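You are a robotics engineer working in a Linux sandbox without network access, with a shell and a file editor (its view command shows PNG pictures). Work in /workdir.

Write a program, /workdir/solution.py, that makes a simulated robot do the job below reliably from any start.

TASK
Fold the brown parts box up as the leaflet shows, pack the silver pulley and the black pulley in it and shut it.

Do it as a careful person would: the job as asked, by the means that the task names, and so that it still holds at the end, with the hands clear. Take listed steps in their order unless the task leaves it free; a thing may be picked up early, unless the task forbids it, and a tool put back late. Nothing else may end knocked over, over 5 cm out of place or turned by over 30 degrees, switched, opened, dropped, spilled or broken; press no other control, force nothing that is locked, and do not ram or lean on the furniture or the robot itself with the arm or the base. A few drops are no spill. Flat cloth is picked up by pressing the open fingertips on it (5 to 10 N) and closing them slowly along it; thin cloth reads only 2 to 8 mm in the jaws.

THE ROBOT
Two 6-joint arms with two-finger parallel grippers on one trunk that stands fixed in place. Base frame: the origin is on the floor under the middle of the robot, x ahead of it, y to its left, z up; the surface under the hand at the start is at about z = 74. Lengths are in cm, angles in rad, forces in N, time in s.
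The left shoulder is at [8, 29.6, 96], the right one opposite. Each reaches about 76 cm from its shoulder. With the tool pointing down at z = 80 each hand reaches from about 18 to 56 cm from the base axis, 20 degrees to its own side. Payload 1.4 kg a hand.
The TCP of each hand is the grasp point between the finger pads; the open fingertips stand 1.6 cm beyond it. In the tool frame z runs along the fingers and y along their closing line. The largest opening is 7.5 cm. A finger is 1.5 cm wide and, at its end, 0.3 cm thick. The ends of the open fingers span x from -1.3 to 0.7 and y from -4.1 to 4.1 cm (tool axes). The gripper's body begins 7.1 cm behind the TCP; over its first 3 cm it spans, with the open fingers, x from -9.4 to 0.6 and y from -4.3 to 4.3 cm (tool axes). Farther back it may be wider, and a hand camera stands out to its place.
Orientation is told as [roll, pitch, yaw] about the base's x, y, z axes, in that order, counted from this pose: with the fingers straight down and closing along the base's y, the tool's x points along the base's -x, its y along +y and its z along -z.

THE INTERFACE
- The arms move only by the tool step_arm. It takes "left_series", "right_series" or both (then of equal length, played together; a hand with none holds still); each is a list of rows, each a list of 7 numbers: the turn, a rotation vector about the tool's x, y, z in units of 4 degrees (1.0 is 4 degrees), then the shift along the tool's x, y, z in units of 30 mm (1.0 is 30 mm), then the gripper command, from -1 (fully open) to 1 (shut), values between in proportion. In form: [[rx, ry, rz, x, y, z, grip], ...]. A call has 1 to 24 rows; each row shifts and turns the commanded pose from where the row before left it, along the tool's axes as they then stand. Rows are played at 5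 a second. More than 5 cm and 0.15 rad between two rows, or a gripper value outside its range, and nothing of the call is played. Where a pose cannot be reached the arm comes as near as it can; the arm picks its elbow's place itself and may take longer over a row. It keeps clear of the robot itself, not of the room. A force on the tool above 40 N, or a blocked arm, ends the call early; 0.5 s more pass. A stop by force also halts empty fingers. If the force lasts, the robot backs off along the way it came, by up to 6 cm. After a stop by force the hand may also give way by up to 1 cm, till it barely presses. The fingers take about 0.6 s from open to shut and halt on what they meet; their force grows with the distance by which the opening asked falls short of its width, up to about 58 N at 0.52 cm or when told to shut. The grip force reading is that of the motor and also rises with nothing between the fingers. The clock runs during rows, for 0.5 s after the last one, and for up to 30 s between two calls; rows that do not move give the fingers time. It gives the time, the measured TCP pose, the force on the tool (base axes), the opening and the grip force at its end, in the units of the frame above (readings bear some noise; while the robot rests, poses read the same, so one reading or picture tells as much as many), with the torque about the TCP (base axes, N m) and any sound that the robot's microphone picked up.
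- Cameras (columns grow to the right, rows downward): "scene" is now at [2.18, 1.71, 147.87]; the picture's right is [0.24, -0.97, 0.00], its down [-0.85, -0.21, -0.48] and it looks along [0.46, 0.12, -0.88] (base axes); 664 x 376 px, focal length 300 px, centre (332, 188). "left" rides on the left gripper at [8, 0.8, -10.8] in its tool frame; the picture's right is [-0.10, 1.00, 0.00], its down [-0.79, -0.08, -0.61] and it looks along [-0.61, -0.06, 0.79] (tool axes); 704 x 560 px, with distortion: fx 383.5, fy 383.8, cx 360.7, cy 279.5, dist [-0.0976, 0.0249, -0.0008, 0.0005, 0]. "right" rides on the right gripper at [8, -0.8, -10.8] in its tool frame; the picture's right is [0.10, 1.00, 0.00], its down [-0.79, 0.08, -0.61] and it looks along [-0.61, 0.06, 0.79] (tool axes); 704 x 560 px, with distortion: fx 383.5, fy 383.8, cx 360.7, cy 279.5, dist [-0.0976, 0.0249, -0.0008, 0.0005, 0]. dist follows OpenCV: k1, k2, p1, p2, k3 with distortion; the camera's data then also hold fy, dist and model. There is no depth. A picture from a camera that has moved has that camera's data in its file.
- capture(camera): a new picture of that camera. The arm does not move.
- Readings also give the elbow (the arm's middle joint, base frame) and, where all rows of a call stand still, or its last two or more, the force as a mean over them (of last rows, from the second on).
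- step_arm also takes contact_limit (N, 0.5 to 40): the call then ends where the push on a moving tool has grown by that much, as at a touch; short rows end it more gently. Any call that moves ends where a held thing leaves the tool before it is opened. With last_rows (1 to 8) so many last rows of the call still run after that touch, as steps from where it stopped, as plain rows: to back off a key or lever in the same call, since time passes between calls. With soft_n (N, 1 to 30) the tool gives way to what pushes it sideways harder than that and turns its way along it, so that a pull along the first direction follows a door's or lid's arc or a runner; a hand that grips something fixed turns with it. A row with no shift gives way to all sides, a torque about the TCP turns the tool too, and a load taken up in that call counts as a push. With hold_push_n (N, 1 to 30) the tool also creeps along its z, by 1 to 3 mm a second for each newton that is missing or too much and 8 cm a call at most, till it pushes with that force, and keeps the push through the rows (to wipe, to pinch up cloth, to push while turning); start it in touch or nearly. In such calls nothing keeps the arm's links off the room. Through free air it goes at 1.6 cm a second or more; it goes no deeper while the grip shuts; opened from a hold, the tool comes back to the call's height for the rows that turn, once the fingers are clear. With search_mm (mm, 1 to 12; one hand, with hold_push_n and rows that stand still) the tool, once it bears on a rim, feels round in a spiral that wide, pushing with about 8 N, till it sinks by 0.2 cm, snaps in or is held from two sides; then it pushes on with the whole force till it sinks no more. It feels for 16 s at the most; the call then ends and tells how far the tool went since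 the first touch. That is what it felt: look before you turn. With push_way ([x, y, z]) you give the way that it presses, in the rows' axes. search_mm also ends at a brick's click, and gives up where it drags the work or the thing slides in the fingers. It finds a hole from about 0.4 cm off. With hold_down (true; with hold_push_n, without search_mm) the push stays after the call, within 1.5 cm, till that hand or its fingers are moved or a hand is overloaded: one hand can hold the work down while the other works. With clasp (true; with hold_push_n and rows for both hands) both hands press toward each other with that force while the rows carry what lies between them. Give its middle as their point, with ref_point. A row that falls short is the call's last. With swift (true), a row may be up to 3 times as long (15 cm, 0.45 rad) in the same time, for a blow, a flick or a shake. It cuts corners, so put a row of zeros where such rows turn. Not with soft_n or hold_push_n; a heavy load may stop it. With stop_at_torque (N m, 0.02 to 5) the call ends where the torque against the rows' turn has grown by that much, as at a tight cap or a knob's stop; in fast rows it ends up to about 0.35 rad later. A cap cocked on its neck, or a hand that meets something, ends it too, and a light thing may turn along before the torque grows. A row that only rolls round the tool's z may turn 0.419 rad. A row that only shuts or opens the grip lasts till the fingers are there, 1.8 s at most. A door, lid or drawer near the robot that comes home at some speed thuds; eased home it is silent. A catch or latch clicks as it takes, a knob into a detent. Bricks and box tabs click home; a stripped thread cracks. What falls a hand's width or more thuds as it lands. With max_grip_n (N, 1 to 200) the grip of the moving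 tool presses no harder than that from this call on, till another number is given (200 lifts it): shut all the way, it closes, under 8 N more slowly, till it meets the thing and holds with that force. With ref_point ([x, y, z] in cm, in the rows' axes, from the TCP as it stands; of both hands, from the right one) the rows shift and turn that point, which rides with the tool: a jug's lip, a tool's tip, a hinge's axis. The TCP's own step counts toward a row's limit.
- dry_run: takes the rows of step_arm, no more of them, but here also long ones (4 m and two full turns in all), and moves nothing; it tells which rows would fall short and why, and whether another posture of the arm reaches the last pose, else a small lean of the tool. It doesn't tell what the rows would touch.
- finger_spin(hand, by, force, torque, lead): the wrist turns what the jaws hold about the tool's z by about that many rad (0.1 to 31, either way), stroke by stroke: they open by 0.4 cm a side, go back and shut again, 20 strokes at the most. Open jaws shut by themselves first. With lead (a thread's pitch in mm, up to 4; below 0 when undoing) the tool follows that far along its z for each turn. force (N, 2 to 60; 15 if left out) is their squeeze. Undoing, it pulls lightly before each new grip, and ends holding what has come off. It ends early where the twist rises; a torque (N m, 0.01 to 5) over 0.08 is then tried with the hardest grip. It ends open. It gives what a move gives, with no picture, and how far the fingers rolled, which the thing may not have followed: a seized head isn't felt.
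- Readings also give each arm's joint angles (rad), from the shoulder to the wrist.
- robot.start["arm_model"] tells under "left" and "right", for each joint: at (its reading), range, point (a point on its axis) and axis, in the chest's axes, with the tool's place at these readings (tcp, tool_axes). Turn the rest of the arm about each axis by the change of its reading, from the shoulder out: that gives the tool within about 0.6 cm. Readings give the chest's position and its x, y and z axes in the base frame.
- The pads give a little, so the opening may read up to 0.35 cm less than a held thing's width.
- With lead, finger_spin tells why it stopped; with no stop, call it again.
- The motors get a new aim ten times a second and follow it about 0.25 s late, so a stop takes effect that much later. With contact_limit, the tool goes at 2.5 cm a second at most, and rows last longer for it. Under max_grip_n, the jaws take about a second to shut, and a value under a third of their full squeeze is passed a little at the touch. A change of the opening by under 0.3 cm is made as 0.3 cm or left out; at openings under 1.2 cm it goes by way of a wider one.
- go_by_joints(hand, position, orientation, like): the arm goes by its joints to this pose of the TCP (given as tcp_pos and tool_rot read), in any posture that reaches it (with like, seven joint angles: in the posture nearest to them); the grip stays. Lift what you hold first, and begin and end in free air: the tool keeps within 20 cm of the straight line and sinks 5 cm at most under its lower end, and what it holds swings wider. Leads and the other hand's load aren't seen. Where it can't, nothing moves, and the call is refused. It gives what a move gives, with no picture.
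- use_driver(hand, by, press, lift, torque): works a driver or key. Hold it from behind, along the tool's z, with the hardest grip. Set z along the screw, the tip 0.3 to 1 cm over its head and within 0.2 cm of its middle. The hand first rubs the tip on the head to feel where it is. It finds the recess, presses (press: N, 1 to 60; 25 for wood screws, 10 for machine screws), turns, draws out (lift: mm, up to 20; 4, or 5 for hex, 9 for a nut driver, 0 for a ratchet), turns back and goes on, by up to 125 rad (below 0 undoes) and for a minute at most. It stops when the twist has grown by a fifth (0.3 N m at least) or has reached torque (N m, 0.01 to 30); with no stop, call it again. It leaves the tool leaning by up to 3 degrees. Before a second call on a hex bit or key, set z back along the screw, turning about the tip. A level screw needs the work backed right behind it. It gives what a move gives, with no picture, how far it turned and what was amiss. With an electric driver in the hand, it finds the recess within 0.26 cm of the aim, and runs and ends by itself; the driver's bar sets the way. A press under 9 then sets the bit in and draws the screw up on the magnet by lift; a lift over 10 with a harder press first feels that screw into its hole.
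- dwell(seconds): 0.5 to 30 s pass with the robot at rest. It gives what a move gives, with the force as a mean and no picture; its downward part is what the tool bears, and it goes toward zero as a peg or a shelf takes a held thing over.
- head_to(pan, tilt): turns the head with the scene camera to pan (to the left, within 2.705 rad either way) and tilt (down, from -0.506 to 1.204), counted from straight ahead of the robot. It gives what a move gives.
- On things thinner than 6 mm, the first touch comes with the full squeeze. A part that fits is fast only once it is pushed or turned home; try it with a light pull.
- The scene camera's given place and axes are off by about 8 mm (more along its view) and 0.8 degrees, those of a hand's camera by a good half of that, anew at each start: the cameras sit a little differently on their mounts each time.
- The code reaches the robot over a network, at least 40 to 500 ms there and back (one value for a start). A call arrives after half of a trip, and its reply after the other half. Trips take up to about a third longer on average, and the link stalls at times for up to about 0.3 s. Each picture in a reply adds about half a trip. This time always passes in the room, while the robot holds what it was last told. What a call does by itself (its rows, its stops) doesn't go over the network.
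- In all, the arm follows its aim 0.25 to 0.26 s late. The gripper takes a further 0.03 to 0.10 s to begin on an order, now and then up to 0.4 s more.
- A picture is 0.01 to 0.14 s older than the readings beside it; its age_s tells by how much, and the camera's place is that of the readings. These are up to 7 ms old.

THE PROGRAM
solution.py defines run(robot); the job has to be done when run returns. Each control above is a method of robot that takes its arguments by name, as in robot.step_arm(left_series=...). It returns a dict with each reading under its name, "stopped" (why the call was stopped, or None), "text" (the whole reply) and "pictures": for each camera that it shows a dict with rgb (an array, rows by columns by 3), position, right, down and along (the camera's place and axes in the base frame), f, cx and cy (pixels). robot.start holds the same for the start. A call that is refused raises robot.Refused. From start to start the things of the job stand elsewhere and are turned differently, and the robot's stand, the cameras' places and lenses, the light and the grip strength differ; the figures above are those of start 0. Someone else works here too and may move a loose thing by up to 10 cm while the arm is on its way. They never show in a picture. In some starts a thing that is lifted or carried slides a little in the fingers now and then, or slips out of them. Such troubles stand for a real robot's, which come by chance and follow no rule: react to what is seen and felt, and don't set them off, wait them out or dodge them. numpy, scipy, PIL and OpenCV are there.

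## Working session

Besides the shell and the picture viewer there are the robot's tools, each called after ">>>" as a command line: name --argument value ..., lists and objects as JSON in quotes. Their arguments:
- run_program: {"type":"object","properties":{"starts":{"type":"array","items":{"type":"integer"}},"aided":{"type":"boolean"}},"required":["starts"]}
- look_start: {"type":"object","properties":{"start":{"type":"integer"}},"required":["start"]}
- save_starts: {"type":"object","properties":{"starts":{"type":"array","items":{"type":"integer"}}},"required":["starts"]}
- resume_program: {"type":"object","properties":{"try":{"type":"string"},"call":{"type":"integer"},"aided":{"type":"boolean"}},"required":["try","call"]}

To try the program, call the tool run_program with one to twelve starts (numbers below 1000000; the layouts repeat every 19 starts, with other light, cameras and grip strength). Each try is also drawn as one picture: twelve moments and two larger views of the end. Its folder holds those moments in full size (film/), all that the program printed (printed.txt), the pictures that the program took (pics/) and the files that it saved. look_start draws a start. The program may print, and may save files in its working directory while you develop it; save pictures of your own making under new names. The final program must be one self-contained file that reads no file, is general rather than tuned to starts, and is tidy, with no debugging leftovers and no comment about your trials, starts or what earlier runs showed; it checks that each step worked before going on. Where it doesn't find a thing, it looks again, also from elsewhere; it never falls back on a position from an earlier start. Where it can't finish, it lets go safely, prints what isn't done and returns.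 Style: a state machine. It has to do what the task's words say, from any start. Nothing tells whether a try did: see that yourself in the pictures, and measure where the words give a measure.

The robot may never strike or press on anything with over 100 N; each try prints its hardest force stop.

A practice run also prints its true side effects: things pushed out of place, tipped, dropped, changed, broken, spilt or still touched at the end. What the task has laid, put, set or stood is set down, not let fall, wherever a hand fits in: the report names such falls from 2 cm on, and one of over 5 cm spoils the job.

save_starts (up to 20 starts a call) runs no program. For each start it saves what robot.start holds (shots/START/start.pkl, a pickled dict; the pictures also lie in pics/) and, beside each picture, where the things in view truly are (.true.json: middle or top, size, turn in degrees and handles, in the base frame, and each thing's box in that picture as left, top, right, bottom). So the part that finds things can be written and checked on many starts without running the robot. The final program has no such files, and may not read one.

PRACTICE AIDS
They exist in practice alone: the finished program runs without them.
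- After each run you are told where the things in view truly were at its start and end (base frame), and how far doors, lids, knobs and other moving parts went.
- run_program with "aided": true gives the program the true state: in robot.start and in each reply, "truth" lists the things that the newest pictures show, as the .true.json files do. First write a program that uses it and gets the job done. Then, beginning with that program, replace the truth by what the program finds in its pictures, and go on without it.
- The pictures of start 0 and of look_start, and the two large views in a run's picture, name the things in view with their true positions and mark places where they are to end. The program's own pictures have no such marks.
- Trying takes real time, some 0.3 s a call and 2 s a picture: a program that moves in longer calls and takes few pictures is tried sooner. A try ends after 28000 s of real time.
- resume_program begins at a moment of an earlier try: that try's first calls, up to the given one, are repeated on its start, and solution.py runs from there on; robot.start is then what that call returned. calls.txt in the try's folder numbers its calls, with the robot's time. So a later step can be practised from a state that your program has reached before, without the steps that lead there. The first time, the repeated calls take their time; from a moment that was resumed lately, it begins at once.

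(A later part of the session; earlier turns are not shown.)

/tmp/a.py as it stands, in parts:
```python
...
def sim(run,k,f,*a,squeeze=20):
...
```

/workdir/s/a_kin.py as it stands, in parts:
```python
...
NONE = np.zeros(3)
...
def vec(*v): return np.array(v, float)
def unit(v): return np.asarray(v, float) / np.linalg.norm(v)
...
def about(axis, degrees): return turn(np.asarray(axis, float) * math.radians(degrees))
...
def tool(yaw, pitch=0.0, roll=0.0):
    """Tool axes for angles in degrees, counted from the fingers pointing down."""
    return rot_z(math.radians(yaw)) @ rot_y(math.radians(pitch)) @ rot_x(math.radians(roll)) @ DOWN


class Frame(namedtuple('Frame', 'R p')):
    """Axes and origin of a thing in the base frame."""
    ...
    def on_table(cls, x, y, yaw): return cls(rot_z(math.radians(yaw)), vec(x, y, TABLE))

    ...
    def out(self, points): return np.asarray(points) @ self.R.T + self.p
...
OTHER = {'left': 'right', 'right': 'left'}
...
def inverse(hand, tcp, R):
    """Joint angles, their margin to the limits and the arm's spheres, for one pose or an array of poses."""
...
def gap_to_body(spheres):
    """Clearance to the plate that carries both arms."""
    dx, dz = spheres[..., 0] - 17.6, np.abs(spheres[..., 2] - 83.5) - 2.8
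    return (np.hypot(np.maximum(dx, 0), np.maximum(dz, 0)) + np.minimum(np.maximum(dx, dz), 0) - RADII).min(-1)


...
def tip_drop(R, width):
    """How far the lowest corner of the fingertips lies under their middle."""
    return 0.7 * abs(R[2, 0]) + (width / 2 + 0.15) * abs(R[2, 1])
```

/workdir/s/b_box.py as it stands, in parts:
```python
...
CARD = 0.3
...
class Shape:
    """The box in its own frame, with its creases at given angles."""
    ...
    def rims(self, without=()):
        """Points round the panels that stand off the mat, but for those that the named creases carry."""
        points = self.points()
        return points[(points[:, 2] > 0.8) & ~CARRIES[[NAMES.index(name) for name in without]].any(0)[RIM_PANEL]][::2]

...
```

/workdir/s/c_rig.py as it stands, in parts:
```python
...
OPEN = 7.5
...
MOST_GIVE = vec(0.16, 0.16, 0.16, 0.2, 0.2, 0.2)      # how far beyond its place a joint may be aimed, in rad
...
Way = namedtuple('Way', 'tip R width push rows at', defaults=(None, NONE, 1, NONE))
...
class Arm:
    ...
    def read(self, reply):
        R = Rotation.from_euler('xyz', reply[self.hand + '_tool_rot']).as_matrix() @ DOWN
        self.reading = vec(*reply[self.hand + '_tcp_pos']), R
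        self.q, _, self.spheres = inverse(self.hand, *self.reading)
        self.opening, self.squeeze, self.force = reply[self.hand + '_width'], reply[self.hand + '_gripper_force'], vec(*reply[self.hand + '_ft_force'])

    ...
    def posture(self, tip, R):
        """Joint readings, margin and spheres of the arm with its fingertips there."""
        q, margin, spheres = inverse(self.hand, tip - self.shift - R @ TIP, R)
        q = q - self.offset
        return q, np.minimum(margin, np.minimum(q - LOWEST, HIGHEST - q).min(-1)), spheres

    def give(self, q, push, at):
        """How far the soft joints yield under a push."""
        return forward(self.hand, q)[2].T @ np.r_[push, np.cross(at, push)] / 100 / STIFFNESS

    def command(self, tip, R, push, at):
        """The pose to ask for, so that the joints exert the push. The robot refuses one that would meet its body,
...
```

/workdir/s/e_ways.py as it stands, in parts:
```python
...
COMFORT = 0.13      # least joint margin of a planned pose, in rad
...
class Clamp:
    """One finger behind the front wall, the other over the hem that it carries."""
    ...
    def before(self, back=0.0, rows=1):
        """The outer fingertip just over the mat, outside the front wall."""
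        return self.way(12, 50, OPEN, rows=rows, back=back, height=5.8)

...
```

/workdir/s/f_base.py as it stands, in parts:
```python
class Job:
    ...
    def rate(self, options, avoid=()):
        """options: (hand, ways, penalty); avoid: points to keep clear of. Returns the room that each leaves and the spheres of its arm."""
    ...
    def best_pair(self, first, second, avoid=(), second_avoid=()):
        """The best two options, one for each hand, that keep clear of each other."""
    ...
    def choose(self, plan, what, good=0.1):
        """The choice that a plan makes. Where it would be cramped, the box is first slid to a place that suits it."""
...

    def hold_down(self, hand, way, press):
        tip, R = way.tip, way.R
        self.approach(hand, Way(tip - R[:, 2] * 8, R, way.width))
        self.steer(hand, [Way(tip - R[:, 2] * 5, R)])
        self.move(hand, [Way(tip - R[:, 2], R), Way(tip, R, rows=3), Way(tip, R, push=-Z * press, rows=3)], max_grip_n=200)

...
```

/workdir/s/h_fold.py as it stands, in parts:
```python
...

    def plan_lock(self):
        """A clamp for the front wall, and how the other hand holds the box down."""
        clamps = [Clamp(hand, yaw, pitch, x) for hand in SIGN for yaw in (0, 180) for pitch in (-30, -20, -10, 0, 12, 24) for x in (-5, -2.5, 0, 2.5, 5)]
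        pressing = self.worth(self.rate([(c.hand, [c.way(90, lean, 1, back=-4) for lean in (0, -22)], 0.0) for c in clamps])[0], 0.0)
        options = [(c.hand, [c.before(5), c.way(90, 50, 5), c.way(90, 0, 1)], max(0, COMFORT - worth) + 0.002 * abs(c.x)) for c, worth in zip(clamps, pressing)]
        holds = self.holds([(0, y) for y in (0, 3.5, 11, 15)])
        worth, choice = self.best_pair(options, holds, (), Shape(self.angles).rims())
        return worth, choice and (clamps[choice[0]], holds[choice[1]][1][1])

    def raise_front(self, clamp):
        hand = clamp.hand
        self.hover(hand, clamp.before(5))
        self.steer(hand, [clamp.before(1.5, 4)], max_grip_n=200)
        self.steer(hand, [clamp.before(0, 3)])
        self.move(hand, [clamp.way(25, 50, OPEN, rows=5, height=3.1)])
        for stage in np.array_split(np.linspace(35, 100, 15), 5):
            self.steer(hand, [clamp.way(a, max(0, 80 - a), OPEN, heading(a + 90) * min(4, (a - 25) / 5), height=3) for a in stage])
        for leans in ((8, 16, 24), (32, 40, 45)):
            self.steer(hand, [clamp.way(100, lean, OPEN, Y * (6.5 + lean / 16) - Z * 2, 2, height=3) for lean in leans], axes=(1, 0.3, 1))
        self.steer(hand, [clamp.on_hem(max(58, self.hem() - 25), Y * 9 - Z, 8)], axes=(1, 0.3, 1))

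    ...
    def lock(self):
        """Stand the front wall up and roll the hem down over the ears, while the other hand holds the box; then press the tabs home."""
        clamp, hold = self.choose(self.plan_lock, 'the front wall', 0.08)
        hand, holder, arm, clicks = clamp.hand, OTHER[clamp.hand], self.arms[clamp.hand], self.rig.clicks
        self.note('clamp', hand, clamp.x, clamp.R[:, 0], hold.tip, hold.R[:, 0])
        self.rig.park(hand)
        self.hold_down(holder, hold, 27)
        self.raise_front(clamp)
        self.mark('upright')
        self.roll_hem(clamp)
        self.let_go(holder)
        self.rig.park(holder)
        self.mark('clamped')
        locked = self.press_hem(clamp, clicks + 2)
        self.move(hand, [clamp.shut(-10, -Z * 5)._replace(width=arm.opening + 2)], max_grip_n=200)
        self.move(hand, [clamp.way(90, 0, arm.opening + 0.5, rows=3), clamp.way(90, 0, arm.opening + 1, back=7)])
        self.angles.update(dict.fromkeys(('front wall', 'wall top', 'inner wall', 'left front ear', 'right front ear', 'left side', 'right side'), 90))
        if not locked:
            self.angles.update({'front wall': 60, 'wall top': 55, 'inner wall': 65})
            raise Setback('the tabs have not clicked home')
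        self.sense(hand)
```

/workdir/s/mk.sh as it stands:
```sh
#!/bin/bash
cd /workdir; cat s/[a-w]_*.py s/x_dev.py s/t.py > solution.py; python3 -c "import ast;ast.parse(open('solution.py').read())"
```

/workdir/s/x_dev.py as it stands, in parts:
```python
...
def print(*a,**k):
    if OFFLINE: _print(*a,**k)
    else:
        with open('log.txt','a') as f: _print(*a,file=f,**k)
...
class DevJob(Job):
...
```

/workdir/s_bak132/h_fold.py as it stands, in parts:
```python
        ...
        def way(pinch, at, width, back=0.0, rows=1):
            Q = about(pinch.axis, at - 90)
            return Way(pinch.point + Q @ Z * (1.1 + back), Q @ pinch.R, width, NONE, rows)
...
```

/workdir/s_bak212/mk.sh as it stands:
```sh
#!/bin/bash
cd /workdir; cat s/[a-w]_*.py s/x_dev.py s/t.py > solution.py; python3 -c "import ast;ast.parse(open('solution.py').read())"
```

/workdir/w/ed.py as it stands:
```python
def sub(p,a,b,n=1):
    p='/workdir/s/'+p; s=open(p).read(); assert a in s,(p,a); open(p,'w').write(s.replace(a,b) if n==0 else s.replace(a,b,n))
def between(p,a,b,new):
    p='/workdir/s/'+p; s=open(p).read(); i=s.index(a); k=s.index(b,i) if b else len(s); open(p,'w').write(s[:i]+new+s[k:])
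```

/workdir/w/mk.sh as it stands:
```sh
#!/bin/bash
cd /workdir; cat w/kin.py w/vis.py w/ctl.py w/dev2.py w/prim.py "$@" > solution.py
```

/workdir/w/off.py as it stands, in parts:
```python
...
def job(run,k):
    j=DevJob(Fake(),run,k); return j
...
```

```bash
cd /workdir; cat > /tmp/e.py <<'E'
exec(open('/workdir/w/ed.py').read())
between('h_fold.py','    def plan_lock(self):','    def raise_front','''    def plan_lock(self):
        """A clamp for the front wall, and how the other hand, leaning out of its way, holds the floor, which would tip up."""
        clamps = [Clamp(hand, yaw, pitch, x) for hand in SIGN for yaw in (0, 180) for pitch in (-30, -20, -10, 0, 12, 24) for x in (-5, -2.5, 0, 2.5, 5)]
        pressing = self.worth(self.rate([(c.hand, [c.way(90, lean, 1, back=-4) for lean in (0, -22)], 0.0) for c in clamps])[0], 0.0)
        options = [(c.hand, [c.before(5), c.way(90, 50, 5), c.way(100, 0, OPEN), c.way(90, 0, 1)], max(0, COMFORT - worth) + 0.01 * abs(c.x))
                   for c, worth in zip(clamps, pressing)]
        holds = [(hand, [Way(vec(x, y, CARD + tip_drop(R, 0)) + off, R, 0.0) for off in (-8 * R[:, 2], NONE, -2 * Z)], 0.003 * abs(x) + 0.001 * (lean - 30) + 0.035 * (y - 5.5))
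                 for hand in SIGN for yaw in range(0, 360, 30) for lean in (30, 38) for R in [about(X, -lean) @ tool(yaw)] for x in (-2, 0, 2) for y in (5.5, 6.5)]
        worth, choice = self.best_pair(options, holds, (), Shape(self.angles).rims())
        return worth, choice and (clamps[choice[0]], holds[choice[1]][1][1])

''')
sub('h_fold.py',"self.hold_down(holder, hold, 27)\n        self.raise_front","self.hold_down(holder, hold, 26, 0.42)\n        self.raise_front")
sub('f_base.py','''    def hold_down(self, hand, way, press):
        tip, R = way.tip, way.R''','''    def hold_down(self, hand, way, press, slant=0.0):
        """Press on the card, straight down or by the share `slant` along the fingers."""
        tip, R = way.tip, way.R''')
sub('f_base.py',"Way(tip, R, push=-Z * press, rows=3)], max_grip_n=200)","Way(tip, R, push=press * unit(slant * R[:, 2] - (1 - slant) * Z), rows=3)], max_grip_n=200)")
sub('h_fold.py',"self.choose(self.plan_lock, 'the front wall', 0.08)","self.choose(self.plan_lock, 'the front wall', 0.06)")
E
python3 /tmp/e.py; cat > /tmp/b.py <<'E'
exec(open('/workdir/w/off.py').read())
for run,k in (('212_start92',734),('212_start92',811),('212_start79',702),('212_start81',742),('212_start90',647),(None,(37,8,0)),(None,(37,3,0)),(None,(41,3,0)),(None,(36,12,-8)),(None,(42,14,-10)),(None,(44,4,10))):
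    if run: j=job(run,k)
    else: j.box=Frame.on_table(*k)
    t=time.time(); w,c=j.plan_lock(); print(run,j.box.p,'%.0f %.2f'%(j.box.yaw,w),'%.1fs'%(time.time()-t))
    if not c: continue
    cl,h=c; a=j.arms[OTHER[cl.hand]]; q=a.posture(j.box.out(h.tip),j.box.R@h.R)[0]
    print('   ',cl.hand,cl.x,cl.R[:,0],h.tip,h.R[:,0],h.R[:,2],q)
    for sl in (0.42,0.55):
        p=26*unit(sl*h.R[:,2]-(1-sl)*Z); g=a.give(q,j.box.R@p,NONE); pose=a.command(j.box.out(h.tip),j.box.R@h.R,j.box.R@p,NONE)
        print('      ',p,g,'scale %.2f'%(1/max(1,np.abs(g/MOST_GIVE).max())),'gap %.1f'%gap_to_body(inverse(a.hand,*pose)[2]), inverse(a.hand,*pose)[0]-q)
E
python3 /tmp/b.py
```

```text
212_start92 [34.44 10.21 74.1 ] 20 0.13 0.1s
    right 0 [-0.98  0.   -0.17] [-2.    5.5   0.72] [-0.5  -0.68  0.53] [ 0.   -0.62 -0.79] [ 0.06  0.47  2.78 -0.5   0.97  1.51]
       [  0.    -7.1  -25.01] [ 0.02  0.06  0.02  0.14  0.25 -0.03] scale 0.81 gap 1.2 [-0.    0.04  0.    0.08  0.2  -0.03]
       [  0.    -9.31 -24.28] [ 0.02  0.06  0.01  0.12  0.22 -0.03] scale 0.92 gap 1.3 [ 0.    0.05  0.    0.08  0.2  -0.03]
212_start92 [32.65 15.12 73.64] 21 0.04 0.1s
    right 0 [-0.98  0.   -0.17] [0.   5.5  0.72] [-0.5  -0.68  0.53] [ 0.   -0.62 -0.79] [-0.22  0.5   2.72 -0.28  0.92  1.18]
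       [  0.    -7.1  -25.01] [ 0.02  0.06  0.02  0.04  0.26 -0.03] scale 0.76 gap 1.2 [ 0.01  0.04  0.01  0.02  0.2  -0.03]
       [  0.    -9.31 -24.28] [ 0.02  0.06  0.01  0.04  0.23 -0.03] scale 0.88 gap 1.3 [ 0.01  0.04  0.01  0.02  0.2  -0.02]
212_start79 [39.11 11.3  74.04] 4 0.16 0.1s
    right 0 [-0.87  0.   -0.5 ] [0.  6.5 0.6] [-0.87 -0.39  0.31] [ 0.   -0.62 -0.79] [0.01 0.79 1.9  0.38 0.94 0.67]
       [  0.    -7.1  -25.01] [ 0.03  0.1   0.04 -0.06  0.23 -0.03] scale 0.87 gap 10.4 [ 0.03  0.1   0.02 -0.04  0.2  -0.03]
       [  0.    -9.31 -24.28] [ 0.04  0.1   0.04 -0.06  0.19 -0.02] scale 1.00 gap 10.2 [ 0.04  0.11  0.02 -0.05  0.19 -0.03]
212_start81 [40.27  7.9  74.12] 4 0.15 0.1s
    right 0 [-0.98  0.   -0.17] [0.  6.5 0.6] [-0.87 -0.39  0.31] [ 0.   -0.62 -0.79] [0.05 0.78 1.93 0.39 0.86 0.66]
       [  0.    -7.1  -25.01] [ 0.03  0.1   0.04 -0.08  0.26 -0.04] scale 0.77 gap 9.5 [ 0.02  0.08  0.02 -0.05  0.2  -0.03]
       [  0.    -9.31 -24.28] [ 0.04  0.09  0.03 -0.08  0.22 -0.03] scale 0.90 gap 9.3 [ 0.03  0.09  0.03 -0.07  0.2  -0.03]
212_start90 [44.41  9.47 73.63] 2 0.15 0.1s
    right 0 [-0.87  0.   -0.5 ] [0.  6.5 0.6] [-0.87 -0.39  0.31] [ 0.   -0.62 -0.79] [0.05 0.9  1.68 0.49 0.89 0.57]
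       [  0.    -7.1  -25.01] [ 0.03  0.11  0.05 -0.06  0.24 -0.04] scale 0.83 gap 12.8 [ 0.02  0.09  0.04 -0.05  0.2  -0.04]
       [  0.    -9.31 -24.28] [ 0.04  0.11  0.04 -0.07  0.2  -0.03] scale 0.99 gap 12.4 [ 0.04  0.11  0.05 -0.07  0.2  -0.03]
None [37.  8. 74.] 0 0.15 0.1s
    right 0 [-0.98  0.   -0.17] [-2.    5.5   0.72] [-0.5  -0.68  0.53] [ 0.   -0.62 -0.79] [0.11 0.68 2.21 0.17 0.9  1.13]
       [  0.    -7.1  -25.01] [ 0.03  0.09  0.03 -0.02  0.27 -0.02] scale 0.73 gap 7.3 [ 0.01  0.06  0.03 -0.01  0.2  -0.02]
       [  0.    -9.31 -24.28] [ 0.03  0.08  0.03 -0.02  0.24 -0.02] scale 0.84 gap 7.1 [ 0.02  0.07  0.03 -0.02  0.2  -0.02]
None [37.  3. 74.] 0 0.15 0.1s
    right 0 [-0.98  0.   -0.17] [-2.    5.5   0.72] [-0.5  -0.68  0.53] [ 0.   -0.62 -0.79] [0.26 0.68 2.21 0.04 0.92 1.33]
       [  0.    -7.1  -25.01] [ 0.03  0.09  0.04  0.04  0.27 -0.02] scale 0.73 gap 7.0 [ 0.01  0.07  0.03  0.03  0.2  -0.02]
       [  0.    -9.31 -24.28] [ 0.03  0.09  0.03  0.03  0.24 -0.02] scale 0.84 gap 6.8 [ 0.02  0.07  0.03  0.02  0.2  -0.02]
None [41.  3. 74.] 0 0.15 0.1s
    right 0 [-0.98  0.   -0.17] [-2.    5.5   0.72] [-0.5  -0.68  0.53] [ 0.   -0.62 -0.79] [0.23 0.76 2.02 0.18 0.91 1.29]
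       [  0.    -7.1  -25.01] [ 0.03  0.11  0.04  0.03  0.27 -0.02] scale 0.73 gap 10.8 [ 0.02  0.07  0.04  0.02  0.2  -0.02]
       [  0.    -9.31 -24.28] [ 0.04  0.1   0.04  0.02  0.24 -0.02] scale 0.84 gap 10.5 [ 0.03  0.08  0.04  0.01  0.2  -0.02]
None [36. 12. 74.] -8 0.11 0.1s
    right 0 [-0.98  0.   -0.17] [-2.    5.5   0.72] [-0.5  -0.68  0.53] [ 0.   -0.62 -0.79] [-0.02  0.74  2.06  0.45  0.91  0.8 ]
       [  0.    -7.1  -25.01] [ 0.03  0.09  0.03 -0.11  0.25 -0.02] scale 0.79 gap 7.6 [ 0.02  0.07  0.03 -0.08  0.2  -0.02]
       [  0.    -9.31 -24.28] [ 0.04  0.08  0.03 -0.1   0.22 -0.02] scale 0.92 gap 7.3 [ 0.03  0.08  0.03 -0.09  0.2  -0.02]
None [42. 14. 74.] -10 0.13 0.1s
    right -2.5 [-0.87  0.   -0.5 ] [2.   6.5  0.72] [ 0.5  -0.68  0.53] [ 0.   -0.62 -0.79] [-0.08  0.92  1.66  0.75  0.92  1.72]
       [  0.    -7.1  -25.01] [ 0.04  0.12  0.06 -0.04  0.27  0.02] scale 0.73 gap 19.1 [ 0.02  0.08  0.04 -0.03  0.2   0.01]
       [  0.    -9.31 -24.28] [ 0.05  0.12  0.06 -0.03  0.24  0.01] scale 0.84 gap 18.6 [ 0.03  0.09  0.05 -0.02  0.2   0.01]
None [44.  4. 74.] 10 0.15 0.1s
    right 0 [-0.98  0.   -0.17] [-2.    5.5   0.72] [-0.5  -0.68  0.53] [ 0.   -0.62 -0.79] [0.22 0.74 2.08 0.02 0.95 1.48]
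       [  0.    -7.1  -25.01] [ 0.03  0.11  0.05  0.09  0.27 -0.02] scale 0.75 gap 12.5 [ 0.02  0.08  0.04  0.06  0.2  -0.02]
       [  0.    -9.31 -24.28] [ 0.04  0.1   0.04  0.07  0.23 -0.02] scale 0.86 gap 12.3 [ 0.03  0.08  0.04  0.05  0.2  -0.02]
```

```bash
cd /workdir; cat > /tmp/e.py <<'E'
exec(open('/workdir/w/ed.py').read())
sub('h_fold.py',"0.003 * abs(x) + 0.001 * (lean - 30) + 0.035 * (y - 5.5))","0.003 * abs(x) + 0.002 * (lean - 38) + 0.06 * (y - 5.5))")
sub('h_fold.py',"for y in (5.5, 6.5)]","for y in (4.7, 5.5, 6.5)]")
sub('h_fold.py',"self.hold_down(holder, hold, 26, 0.42)","self.hold_down(holder, hold, 22, 0.46)")
E
python3 /tmp/e.py; sed -i 's/for sl in (0.42,0.55)/for sl in (0.46,)/; s/p=26\*/p=22*/' /tmp/b.py; python3 /tmp/b.py | cut -c1-130; cat > /tmp/c.py <<'E'
exec(open('/tmp/a.py').read().split("j=sim(")[0])
DevJob.mark=lambda *a:None; DevJob.note=lambda *a:None
for run,k in (('212_start92',734),('212_start79',702),('212_start81',742)):
    try: sim(run,k,'lock',squeeze=0)
    except Setback as e: print('setback',e)
E
python3 /tmp/c.py; grep -n "def best_place" -A22 s/g_ready.py
```

```text
212_start92 [34.44 10.21 74.1 ] 20 0.15 0.1s
    right 0 [-0.98  0.   -0.17] [-2.    4.7   0.72] [-0.5  -0.68  0.53] [ 0.   -0.62 -0.79] [ 0.1   0.48  2.77 -0.53  0.98  1.55]
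       [  0.    -6.59 -20.99] [ 0.01  0.06  0.02  0.12  0.2  -0.03] scale 1.00 gap 1.3 [-0.    0.05  0.01  0.1   0.2  -0.03]
212_start92 [32.65 15.12 73.64] 21 0.05 0.1s
    right 0 [-0.98  0.   -0.17] [0.   5.5  0.72] [-0.5  -0.68  0.53] [ 0.   -0.62 -0.79] [-0.22  0.5   2.72 -0.28  0.92  1.18]
       [  0.    -6.59 -20.99] [ 0.02  0.05  0.01  0.04  0.21 -0.02] scale 0.93 gap 1.3 [ 0.01  0.04  0.01  0.02  0.2  -0.02]
212_start79 [39.11 11.3  74.04] 4 0.20 0.1s
    right -5 [-0.87  0.   -0.5 ] [0.   4.7  0.39] [-1.  0.  0.] [ 0.   -0.62 -0.79] [0.1  0.77 1.88 0.36 0.95 0.25]
       [  0.    -6.59 -20.99] [ 0.03  0.09  0.04 -0.05  0.15 -0.03] scale 1.00 gap 9.4 [ 0.03  0.1   0.02 -0.04  0.15 -0.03]
212_start81 [40.27  7.9  74.12] 4 0.17 0.1s
    right -2.5 [-0.94  0.   -0.34] [0.   4.7  0.39] [-1.  0.  0.] [ 0.   -0.62 -0.79] [0.14 0.76 1.9  0.36 0.87 0.25]
       [  0.    -6.59 -20.99] [ 0.03  0.08  0.03 -0.06  0.18 -0.03] scale 1.00 gap 8.4 [ 0.02  0.09  0.03 -0.06  0.18 -0.04]
212_start90 [44.41  9.47 73.63] 2 0.18 0.1s
    right -5 [-0.87  0.   -0.5 ] [0.   4.7  0.39] [-1.  0.  0.] [ 0.   -0.62 -0.79] [0.13 0.89 1.65 0.47 0.9  0.15]
       [  0.    -6.59 -20.99] [ 0.03  0.1   0.04 -0.05  0.16 -0.03] scale 1.00 gap 12.3 [ 0.03  0.09  0.05 -0.05  0.16 -0.04]
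None [37.  8. 74.] 0 0.16 0.1s
    right 0 [-0.98  0.   -0.17] [-2.    5.5   0.72] [-0.5  -0.68  0.53] [ 0.   -0.62 -0.79] [0.11 0.68 2.21 0.17 0.9  1.13]
       [  0.    -6.59 -20.99] [ 0.02  0.07  0.03 -0.01  0.22 -0.02] scale 0.90 gap 7.3 [ 0.02  0.06  0.03 -0.01  0.2  -0.02]
None [37.  3. 74.] 0 0.17 0.1s
    right 0 [-1.  0.  0.] [0.   4.7  0.72] [-0.5  -0.68  0.53] [ 0.   -0.62 -0.79] [0.27 0.72 2.11 0.09 0.92 1.34]
       [  0.    -6.59 -20.99] [ 0.03  0.08  0.03  0.03  0.22 -0.02] scale 0.90 gap 8.8 [ 0.02  0.07  0.04  0.03  0.2  -0.02]
None [41.  3. 74.] 0 0.18 0.1s
    right -5 [-0.87  0.   -0.5 ] [0.   4.7  0.39] [-1.  0.  0.] [ 0.   -0.62 -0.79] [0.3  0.82 1.78 0.31 0.93 0.33]
       [  0.    -6.59 -20.99] [ 0.03  0.09  0.04 -0.02  0.17 -0.03] scale 1.00 gap 9.0 [ 0.03  0.09  0.05 -0.02  0.16 -0.04]
None [36. 12. 74.] -8 0.12 0.1s
    right 0 [-0.98  0.   -0.17] [-2.    5.5   0.72] [-0.5  -0.68  0.53] [ 0.   -0.62 -0.79] [-0.02  0.74  2.06  0.45  0.91  0.8 ]
       [  0.    -6.59 -20.99] [ 0.02  0.07  0.03 -0.09  0.21 -0.02] scale 0.98 gap 7.5 [ 0.02  0.07  0.03 -0.09  0.2  -0.02]
None [42. 14. 74.] -10 0.16 0.1s
    right -2.5 [-0.87  0.   -0.5 ] [2.   4.7  0.38] [-1.  0.  0.] [ 0.   -0.5  -0.87] [ 0.1   0.95  1.43  0.8   1.04 -0.13]
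       [  0.    -5.24 -21.37] [ 0.03  0.1   0.05 -0.1   0.11 -0.03] scale 1.00 gap 15.0 [ 0.02  0.1   0.05 -0.1   0.11 -0.03]
None [44.  4. 74.] 10 0.18 0.1s
    right -5 [-0.87  0.   -0.5 ] [0.   4.7  0.39] [-1.  0.  0.] [ 0.   -0.62 -0.79] [0.26 0.8  1.84 0.18 0.96 0.49]
       [  0.    -6.59 -20.99] [ 0.03  0.1   0.04  0.01  0.17 -0.03] scale 1.00 gap 9.4 [ 0.02  0.09  0.05  0.01  0.17 -0.04]
setback the tabs have not clicked home
setback the tabs have not clicked home
setback the tabs have not clicked home
66:    def best_place(self, y):
67-        """The place on the mat near that line where the box suits both hands best."""
68-        places = [Frame.on_table(x, y + dy, yaw) for x in np.arange(32, 46, 0.5) for dy in (0, -3, 3) for yaw in range(-12, 13, 3)]
69-        places.sort(key=lambda place: abs(place.p[0] - 40) + abs(place.p[1] - y) / 2 + abs(place.yaw) / 4)
70-        return next(filter(self.fits, places), self.box)
71-
72-    # ---- the pulleys
73-
74-    def spot_pulleys(self, view=None):
75-        """Note where the pulleys lie that have not been set down in the box."""
76-        if view is None:
77-            self.rig.rest()
78-        places = self.rig.bench.spot_pulleys(view or self.view('scene'), self.arms.values())
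79-        self.note('pulleys', places)
80-        if len(places) < 2:
81-            raise Setback('a pulley is not in sight')
82-
83-        def near(place, seat): return np.linalg.norm(place - self.box.out(seat)[:2]) < 3
84-        self.seats = [seat for seat in self.seats if any(near(place, seat) for place in places)]
85-        self.rig.bench.pulleys = [place for place in places if not any(near(place, seat) for seat in self.seats)]
86-
87-    def grasp_at(self, place, upright):
88-        """The best hand and tool axes for a pulley at a place, and their worth."""
```

```bash
cd /workdir; python3 - <<'E'
exec(open('/workdir/w/ed.py').read())
sub('h_fold.py',"max(0, COMFORT - worth) + 0.01 * abs(c.x))","max(0, COMFORT - worth) + 0.02 * abs(c.x))")
E
python3 /tmp/b.py | grep -v "^      " | cut -c1-110; bash s/mk.sh
```

```text
212_start92 [34.44 10.21 74.1 ] 20 0.15 0.1s
    right 0 [-0.98  0.   -0.17] [-2.    4.7   0.72] [-0.5  -0.68  0.53] [ 0.   -0.62 -0.79] [ 0.1   0.48  2.77
212_start92 [32.65 15.12 73.64] 21 0.05 0.1s
    right 0 [-0.98  0.   -0.17] [0.   5.5  0.72] [-0.5  -0.68  0.53] [ 0.   -0.62 -0.79] [-0.22  0.5   2.72 -0
212_start79 [39.11 11.3  74.04] 4 0.17 0.1s
    right 0 [-0.87  0.   -0.5 ] [0.  4.7 0.6] [-0.87 -0.39  0.31] [ 0.   -0.62 -0.79] [0.06 0.78 1.91 0.34 0.9
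212_start81 [40.27  7.9  74.12] 4 0.17 0.1s
    right 0 [-0.98  0.   -0.17] [0.  4.7 0.6] [-0.87 -0.39  0.31] [ 0.   -0.62 -0.79] [0.1  0.78 1.93 0.35 0.8
212_start90 [44.41  9.47 73.63] 2 0.15 0.1s
    right 0 [-0.87  0.   -0.5 ] [0.  5.5 0.6] [-0.87 -0.39  0.31] [ 0.   -0.62 -0.79] [0.07 0.9  1.68 0.47 0.9
None [37.  8. 74.] 0 0.16 0.1s
    right 0 [-0.98  0.   -0.17] [-2.    5.5   0.72] [-0.5  -0.68  0.53] [ 0.   -0.62 -0.79] [0.11 0.68 2.21 0.
None [37.  3. 74.] 0 0.17 0.1s
    right 0 [-1.  0.  0.] [0.   4.7  0.72] [-0.5  -0.68  0.53] [ 0.   -0.62 -0.79] [0.27 0.72 2.11 0.09 0.92 1
None [41.  3. 74.] 0 0.17 0.1s
    right 0 [-1.  0.  0.] [0.   4.7  0.72] [-0.5  -0.68  0.53] [ 0.   -0.62 -0.79] [0.24 0.81 1.91 0.23 0.92 1
None [36. 12. 74.] -8 0.12 0.1s
    right 0 [-0.98  0.   -0.17] [-2.    5.5   0.72] [-0.5  -0.68  0.53] [ 0.   -0.62 -0.79] [-0.02  0.74  2.06
None [42. 14. 74.] -10 0.14 0.1s
    right -2.5 [-0.87  0.   -0.5 ] [2.   4.7  0.38] [-1.  0.  0.] [ 0.   -0.5  -0.87] [ 0.1   0.95  1.43  0.8 
None [44.  4. 74.] 10 0.17 0.1s
    right 0 [-0.98  0.   -0.17] [-2.    4.7   0.72] [-0.5  -0.68  0.53] [ 0.   -0.62 -0.79] [0.24 0.74 2.07 0.
```

```bash
cd /workdir; cat > /tmp/ends.py <<'E'
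import sys
from PIL import Image
fs=sys.argv[1:]
ims=[Image.open(f'runs/{f}/film.png').convert('RGB').crop((0,600,1280,1000)) for f in fs]
M=Image.new('RGB',(1280,400*len(ims)))
for k,i in enumerate(ims): M.paste(i,(0,400*k))
M.save('w/ends.png')
E
python3 /tmp/ends.py 212_start79 212_start90 212_start81
```

```text
(no output)
```

View /workdir/w/ends.png

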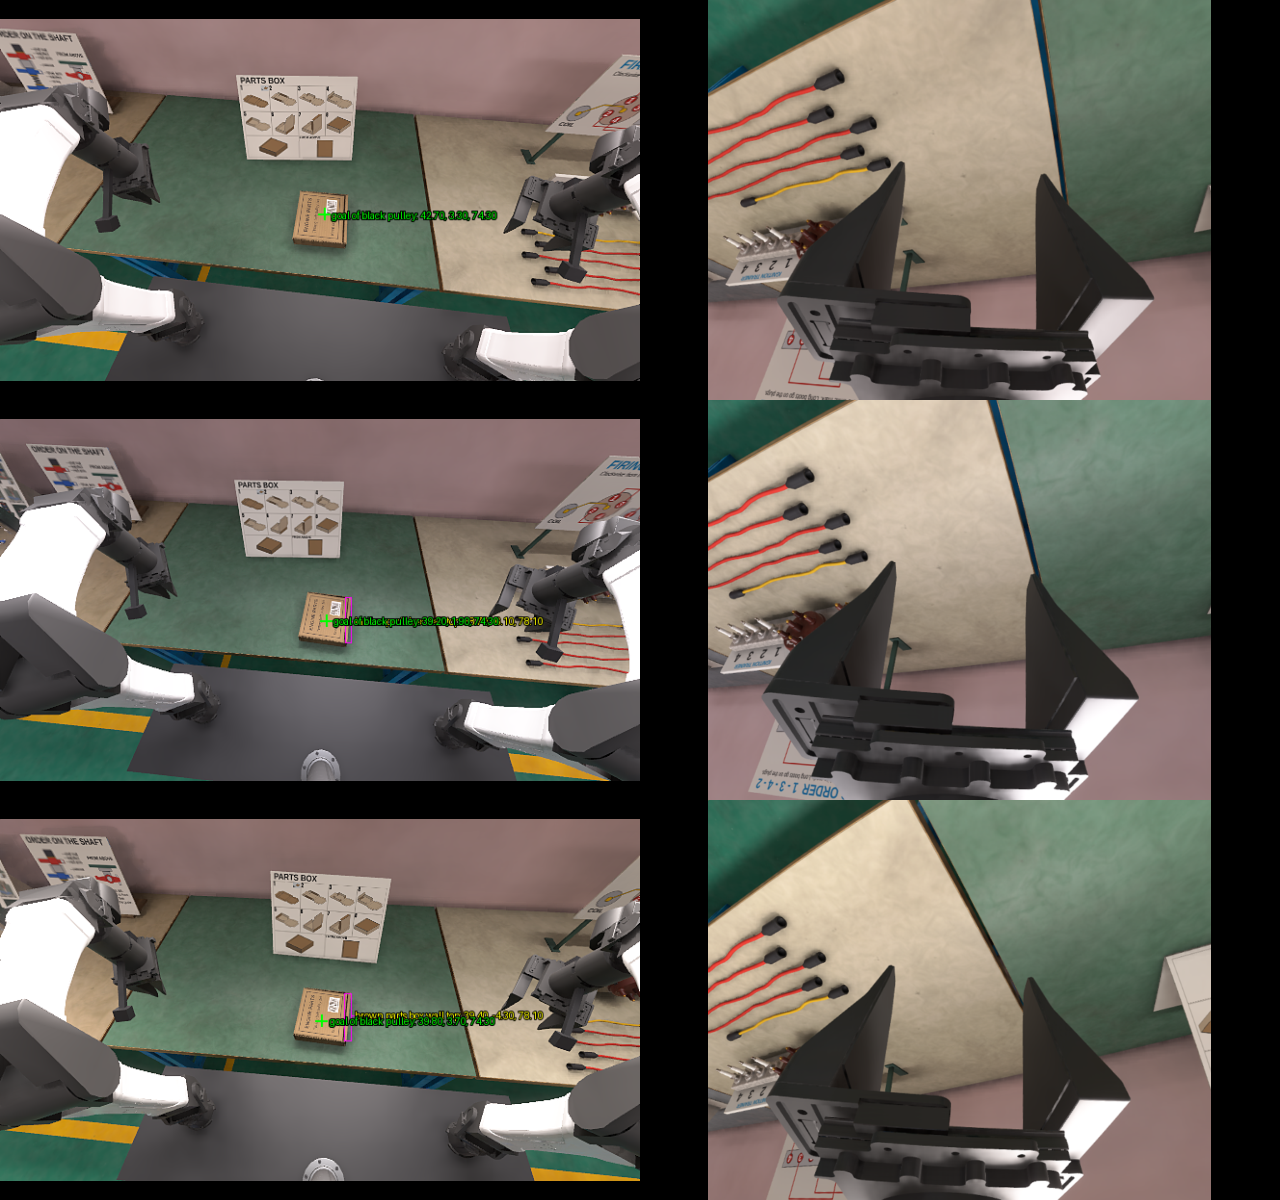

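>>> run_program --starts '[111,57,58,66]'

```text
start 111: the program ran to its end; ended at 3726 s after 1513 calls; force stops 0; side effects: none; picture: runs/213_start111/film.png
truly, at the start (base frame, cm): brown parts box middle [35.3, 11.9, 74.1], turned 6.0 degrees; silver pulley middle [28.3, -24.5, 75.3], turned 57.0 degrees; brown parts box inside top [35.3, 12.1, 74.3], turned 6.0 degrees; black pulley middle [30.3, -12.4, 75.3], turned -161.0 degrees; brown parts box back wall middle [34.3, 22.0, 74.1], turned to -0.0 degrees (shut 90.0, open 0.0); brown parts box right back ear middle [45.3, 23.0, 74.1], turned to 0.0 degrees (shut 90.0, open 0.0); brown parts box right side middle [46.4, 13.0, 74.1], turned to 0.0 degrees (shut 90.0, open 0.0); brown parts box left back ear middle [23.3, 20.8, 74.1], turned to 0.0 degrees (shut 90.0, open 0.0); brown parts box left side middle [24.2, 10.8, 74.1], turned to 0.0 degrees (shut 90.0, open 0.0); brown parts box lid middle [33.3, 31.5, 74.1], turned to 0.0 degrees (shut 90.0, open 0.0); brown parts box front wall middle [36.3, 1.8, 74.1], turned to -0.0 degrees (shut 90.0, open 0.0); brown parts box inner wall middle [36.8, -2.7, 74.1], turned to 0.0 degrees (shut 90.0, open 0.0); brown parts box right lid wing middle [43.4, 32.8, 74.1], turned to 0.0 degrees (shut 90.0, open 0.0); brown parts box wall top middle [36.6, -0.5, 74.1], turned to 0.0 degrees (shut 90.0, open 0.0); brown parts box left lid wing middle [23.2, 30.7, 74.1], turned to 0.0 degrees (shut 90.0, open 0.0); brown parts box left front ear middle [25.3, 0.6, 74.1], turned to 0.0 degrees (shut 90.0, open 0.0)
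truly, at the end (base frame, cm): brown parts box middle [38.0, 3.3, 74.1], turned -2.0 degrees; brown parts box inside top [38.0, 3.4, 74.3], turned -2.0 degrees; brown parts box left back ear middle [31.4, 11.3, 76.0], turned to 89.3 degrees (shut 90.0, open 0.0); brown parts box back wall middle [38.3, 11.5, 76.1], turned to 87.0 degrees (shut 90.0, open 0.0); brown parts box right back ear middle [45.1, 10.8, 76.0], turned to 89.4 degrees (shut 90.0, open 0.0); brown parts box left lid wing middle [29.5, 4.1, 76.2], turned to 96.5 degrees (shut 90.0, open 0.0); brown parts box lid middle [38.0, 4.0, 77.7], turned to 95.5 degrees (shut 90.0, open 0.0); brown parts box left side middle [28.9, 3.6, 76.1], turned to 91.2 degrees (shut 90.0, open 0.0); brown parts box wall top middle [37.7, -4.6, 78.1], turned to 88.7 degrees (shut 90.0, open 0.0)
truly, parts that move: brown parts box back wall turns from 90 (shut) to 0 (open) degrees: -0 at the start, -1 to 90.7 on the way, 87 at the end; brown parts box right back ear turns from 90 (shut) to 0 (open) degrees: 0 at the start, -70.7 to 151.5 on the way, 89.4 at the end; brown parts box right side turns from 90 (shut) to 0 (open) degrees: 0 at the start, -0.1 to 160.2 on the way, 91.8 at the end; brown parts box left back ear turns from 90 (shut) to 0 (open) degrees: 0 at the start, -4 to 148.7 on the way, 89.3 at the end; brown parts box left side turns from 90 (shut) to 0 (open) degrees: 0 at the start, 0 to 136.2 on the way, 91.2 at the end; brown parts box lid turns from 90 (shut) to 0 (open) degrees: 0 at the start, -0.4 to 95.5 on the way, 95.5 at the end; brown parts box front wall turns from 90 (shut) to 0 (open) degrees: -0 at the start, -0.1 to 91.8 on the way, 89.2 at the end; brown parts box inner wall turns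 from 90 (shut) to 0 (open) degrees: 0 at the start, -0.1 to 112.1 on the way, 90.2 at the end

start 57: the program ran to its end; ended at 3621 s after 1471 calls; force stops 0; side effects: none; picture: runs/213_start57/film.png
truly, at the start (base frame, cm): brown parts box middle [35.1, 22.4, 74.1], turned 32.0 degrees; silver pulley middle [33.2, -6.5, 75.3], turned 21.0 degrees; brown parts box inside top [35.0, 22.6, 74.3], turned 32.0 degrees; black pulley middle [49.2, -12.2, 75.3], turned -178.0 degrees; brown parts box back wall middle [29.8, 31.0, 74.1], turned to -0.0 degrees (shut 90.0, open 0.0); brown parts box left side middle [25.6, 16.6, 74.1], turned to 0.0 degrees (shut 90.0, open 0.0); brown parts box left back ear middle [20.4, 25.1, 74.1], turned to 0.0 degrees (shut 90.0, open 0.0); brown parts box front wall middle [40.4, 13.8, 74.1], turned to -0.0 degrees (shut 90.0, open 0.0); brown parts box right side middle [44.5, 28.3, 74.1], turned to 0.0 degrees (shut 90.0, open 0.0); brown parts box wall top middle [41.6, 11.9, 74.1], turned to 0.0 degrees (shut 90.0, open 0.0); brown parts box right back ear middle [39.2, 36.8, 74.1], turned to 0.0 degrees (shut 90.0, open 0.0); brown parts box left front ear middle [31.0, 7.9, 74.1], turned to 0.0 degrees (shut 90.0, open 0.0); brown parts box lid middle [24.7, 39.2, 74.1], turned to 0.0 degrees (shut 90.0, open 0.0); brown parts box inner wall middle [42.8, 10.0, 74.1], turned to 0.0 degrees (shut 90.0, open 0.0); brown parts box right front ear middle [49.9, 19.5, 74.1], turned to 0.0 degrees (shut 90.0, open 0.0); brown parts box left lid wing middle [15.9, 34.1, 74.1], turned to 0.0 degrees (shut 90.0, open 0.0)
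truly, at the end (base frame, cm): brown parts box middle [40.2, 4.1, 74.1], turned 1.0 degrees; brown parts box inside top [40.2, 4.2, 74.3], turned 1.0 degrees; brown parts box left back ear middle [33.1, 11.8, 76.1], turned to 89.4 degrees (shut 90.0, open 0.0); brown parts box back wall middle [40.0, 12.3, 76.1], turned to 88.6 degrees (shut 90.0, open 0.0); brown parts box right back ear middle [47.0, 12.0, 76.1], turned to 89.4 degrees (shut 90.0, open 0.0); brown parts box left lid wing middle [31.5, 4.3, 76.2], turned to 90.7 degrees (shut 90.0, open 0.0); brown parts box lid middle [40.2, 4.7, 77.7], turned to 93.9 degrees (shut 90.0, open 0.0); brown parts box left side middle [31.0, 3.9, 76.1], turned to 89.3 degrees (shut 90.0, open 0.0); brown parts box wall top middle [40.3, -3.8, 78.1], turned to 84.4 degrees (shut 90.0, open 0.0)
truly, parts that move: brown parts box back wall turns from 90 (shut) to 0 (open) degrees: -0 at the start, -1.4 to 90.7 on the way, 88.6 at the end; brown parts box left side turns from 90 (shut) to 0 (open) degrees: 0 at the start, 0 to 134.4 on the way, 89.3 at the end; brown parts box left back ear turns from 90 (shut) to 0 (open) degrees: 0 at the start, -0.6 to 144.2 on the way, 89.4 at the end; brown parts box front wall turns from 90 (shut) to 0 (open) degrees: -0 at the start, -0.1 to 92.1 on the way, 89.2 at the end; brown parts box right side turns from 90 (shut) to 0 (open) degrees: 0 at the start, -0.1 to 140.6 on the way, 89.4 at the end; brown parts box wall top turns from 90 (shut) to 0 (open) degrees: 0 at the start, -0.1 to 124 on the way, 84.4 at the end; brown parts box right back ear turns from 90 (shut) to 0 (open) degrees: 0 at the start, -10 to 142.9 on the way, 89.4 at the end; brown parts box left front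 ear turns from 90 (shut) to 0 (open) degrees: 0 at the start, -0.6 to 145.9 on the way, 89.5 at the end

start 58: the program ran to its end; ended at 3280 s after 1299 calls; force stops 0; side effects: none; picture: runs/213_start58/film.png
truly, at the start (base frame, cm): brown parts box middle [31.8, 11.0, 74.1], turned 36.0 degrees; silver pulley middle [39.4, -11.3, 75.3], turned 12.0 degrees; brown parts box inside top [31.7, 11.2, 74.3], turned 36.0 degrees; black pulley middle [25.5, -6.8, 75.3], turned -107.0 degrees; brown parts box right back ear middle [34.9, 25.7, 74.1], turned to 0.0 degrees (shut 90.0, open 0.0); brown parts box back wall middle [25.8, 19.3, 74.1], turned to -0.0 degrees (shut 90.0, open 0.0); brown parts box right side middle [40.8, 17.5, 74.1], turned to 0.0 degrees (shut 90.0, open 0.0); brown parts box right lid wing middle [28.3, 33.2, 74.1], turned to 0.0 degrees (shut 90.0, open 0.0); brown parts box left front ear middle [28.8, -3.8, 74.1], turned to 0.0 degrees (shut 90.0, open 0.0); brown parts box lid middle [20.2, 27.0, 74.1], turned to -0.0 degrees (shut 90.0, open 0.0); brown parts box inner wall middle [40.4, -0.8, 74.1], turned to 0.0 degrees (shut 90.0, open 0.0); brown parts box wall top middle [39.0, 1.0, 74.1], turned to -0.0 degrees (shut 90.0, open 0.0); brown parts box right front ear middle [46.8, 9.2, 74.1], turned to 0.0 degrees (shut 90.0, open 0.0); brown parts box front wall middle [37.7, 2.8, 74.1], turned to -0.0 degrees (shut 90.0, open 0.0); brown parts box left side middle [22.8, 4.5, 74.1], turned to 0.0 degrees (shut 90.0, open 0.0); leaflet middle [61.4, 19.2, 87.3], turned -91.0 degrees
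truly, at the end (base frame, cm): brown parts box middle [40.2, 2.6, 74.1], turned 2.0 degrees; brown parts box inside top [40.2, 2.8, 74.3], turned 2.0 degrees; brown parts box left back ear middle [33.0, 10.2, 76.1], turned to 89.4 degrees (shut 90.0, open 0.0); brown parts box back wall middle [39.9, 10.8, 76.1], turned to 88.7 degrees (shut 90.0, open 0.0); leaflet middle [62.0, 19.2, 87.3], turned -89.0 degrees; brown parts box right back ear middle [46.9, 10.7, 76.1], turned to 89.4 degrees (shut 90.0, open 0.0); brown parts box wall top middle [40.5, -5.2, 78.1], turned to 83.1 degrees (shut 90.0, open 0.0)
truly, parts that move: brown parts box right back ear turns from 90 (shut) to 0 (open) degrees: 0 at the start, -20.5 to 153.1 on the way, 89.4 at the end; brown parts box back wall turns from 90 (shut) to 0 (open) degrees: -0 at the start, -0.9 to 90.7 on the way, 88.7 at the end; brown parts box right side turns from 90 (shut) to 0 (open) degrees: 0 at the start, 0 to 144.9 on the way, 89.3 at the end; brown parts box right lid wing turns from 90 (shut) to 0 (open) degrees: 0 at the start, 0 to 163 on the way, 96 at the end; brown parts box left front ear turns from 90 (shut) to 0 (open) degrees: 0 at the start, -9.4 to 149.5 on the way, 89.5 at the end; brown parts box lid turns from 90 (shut) to 0 (open) degrees: -0 at the start, -2.2 to 93.8 on the way, 93.8 at the end; brown parts box inner wall turns from 90 (shut) to 0 (open) degrees: 0 at the start, -1.2 to 109.9 on the way, 95.7 at the end; brown parts box wall top turns from 90 (shut) to 0 (open) degrees: -0 at the start, -0.2 to 129.4 on the way, 83.1 at the end

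start 66: the program ran to its end; ended at 2972 s after 1180 calls; force stops 0; side effects: none; picture: runs/213_start66/film.png
truly, at the start (base frame, cm): brown parts box middle [41.4, 28.2, 74.1], turned -21.0 degrees; silver pulley middle [54.1, -6.5, 75.3], turned -109.0 degrees; brown parts box inside top [41.4, 28.4, 74.3], turned -21.0 degrees; black pulley middle [30.1, -6.8, 75.3], turned 94.0 degrees; brown parts box left side middle [31.0, 32.1, 74.1], turned to 0.0 degrees (shut 90.0, open 0.0); brown parts box left front ear middle [27.4, 22.5, 74.1], turned to 0.0 degrees (shut 90.0, open 0.0); brown parts box left back ear middle [34.5, 41.5, 74.1], turned to 0.0 degrees (shut 90.0, open 0.0); brown parts box front wall middle [37.8, 18.7, 74.1], turned to -0.0 degrees (shut 90.0, open 0.0); brown parts box back wall middle [44.9, 37.7, 74.1], turned to -0.0 degrees (shut 90.0, open 0.0); brown parts box wall top middle [37.0, 16.6, 74.1], turned to 0.0 degrees (shut 90.0, open 0.0); brown parts box inner wall middle [36.2, 14.5, 74.1], turned to 0.0 degrees (shut 90.0, open 0.0); brown parts box right side middle [51.8, 24.3, 74.1], turned to 0.0 degrees (shut 90.0, open 0.0); brown parts box right front ear middle [48.1, 14.7, 74.1], turned to 0.0 degrees (shut 90.0, open 0.0); brown parts box right back ear middle [55.3, 33.7, 74.1], turned to 0.0 degrees (shut 90.0, open 0.0); brown parts box left lid wing middle [38.9, 50.5, 74.1], turned to 0.0 degrees (shut 90.0, open 0.0); brown parts box lid middle [48.3, 46.7, 74.1], turned to 0.0 degrees (shut 90.0, open 0.0)
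truly, at the end (base frame, cm): brown parts box middle [38.4, 2.4, 74.1], turned 1.0 degrees; brown parts box inside top [38.4, 2.5, 74.3], turned 1.0 degrees; brown parts box left back ear middle [31.3, 10.1, 76.1], turned to 89.3 degrees (shut 90.0, open 0.0); brown parts box back wall middle [38.3, 10.6, 76.1], turned to 87.0 degrees (shut 90.0, open 0.0); brown parts box right back ear middle [45.2, 10.3, 76.1], turned to 89.3 degrees (shut 90.0, open 0.0); brown parts box wall top middle [38.5, -5.5, 78.1], turned to 81.9 degrees (shut 90.0, open 0.0)
truly, parts that move: brown parts box left side turns from 90 (shut) to 0 (open) degrees: 0 at the start, 0 to 135.5 on the way, 89.6 at the end; brown parts box left front ear turns from 90 (shut) to 0 (open) degrees: 0 at the start, -2.4 to 142.4 on the way, 89.5 at the end; brown parts box left back ear turns from 90 (shut) to 0 (open) degrees: 0 at the start, -2.4 to 149.1 on the way, 89.3 at the end; brown parts box front wall turns from 90 (shut) to 0 (open) degrees: -0 at the start, -0.1 to 91.8 on the way, 89.3 at the end; brown parts box back wall turns from 90 (shut) to 0 (open) degrees: -0 at the start, -0.7 to 90.7 on the way, 87 at the end; brown parts box wall top turns from 90 (shut) to 0 (open) degrees: 0 at the start, 0 to 130 on the way, 81.9 at the end; brown parts box inner wall turns from 90 (shut) to 0 (open) degrees: 0 at the start, -1 to 107.4 on the way, 97 at the end; brown parts box right side turns from 90 (shut) to 0 (open) degrees: 0 at the start, 0 to 146.3 on the way, 89.6 at the end
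```

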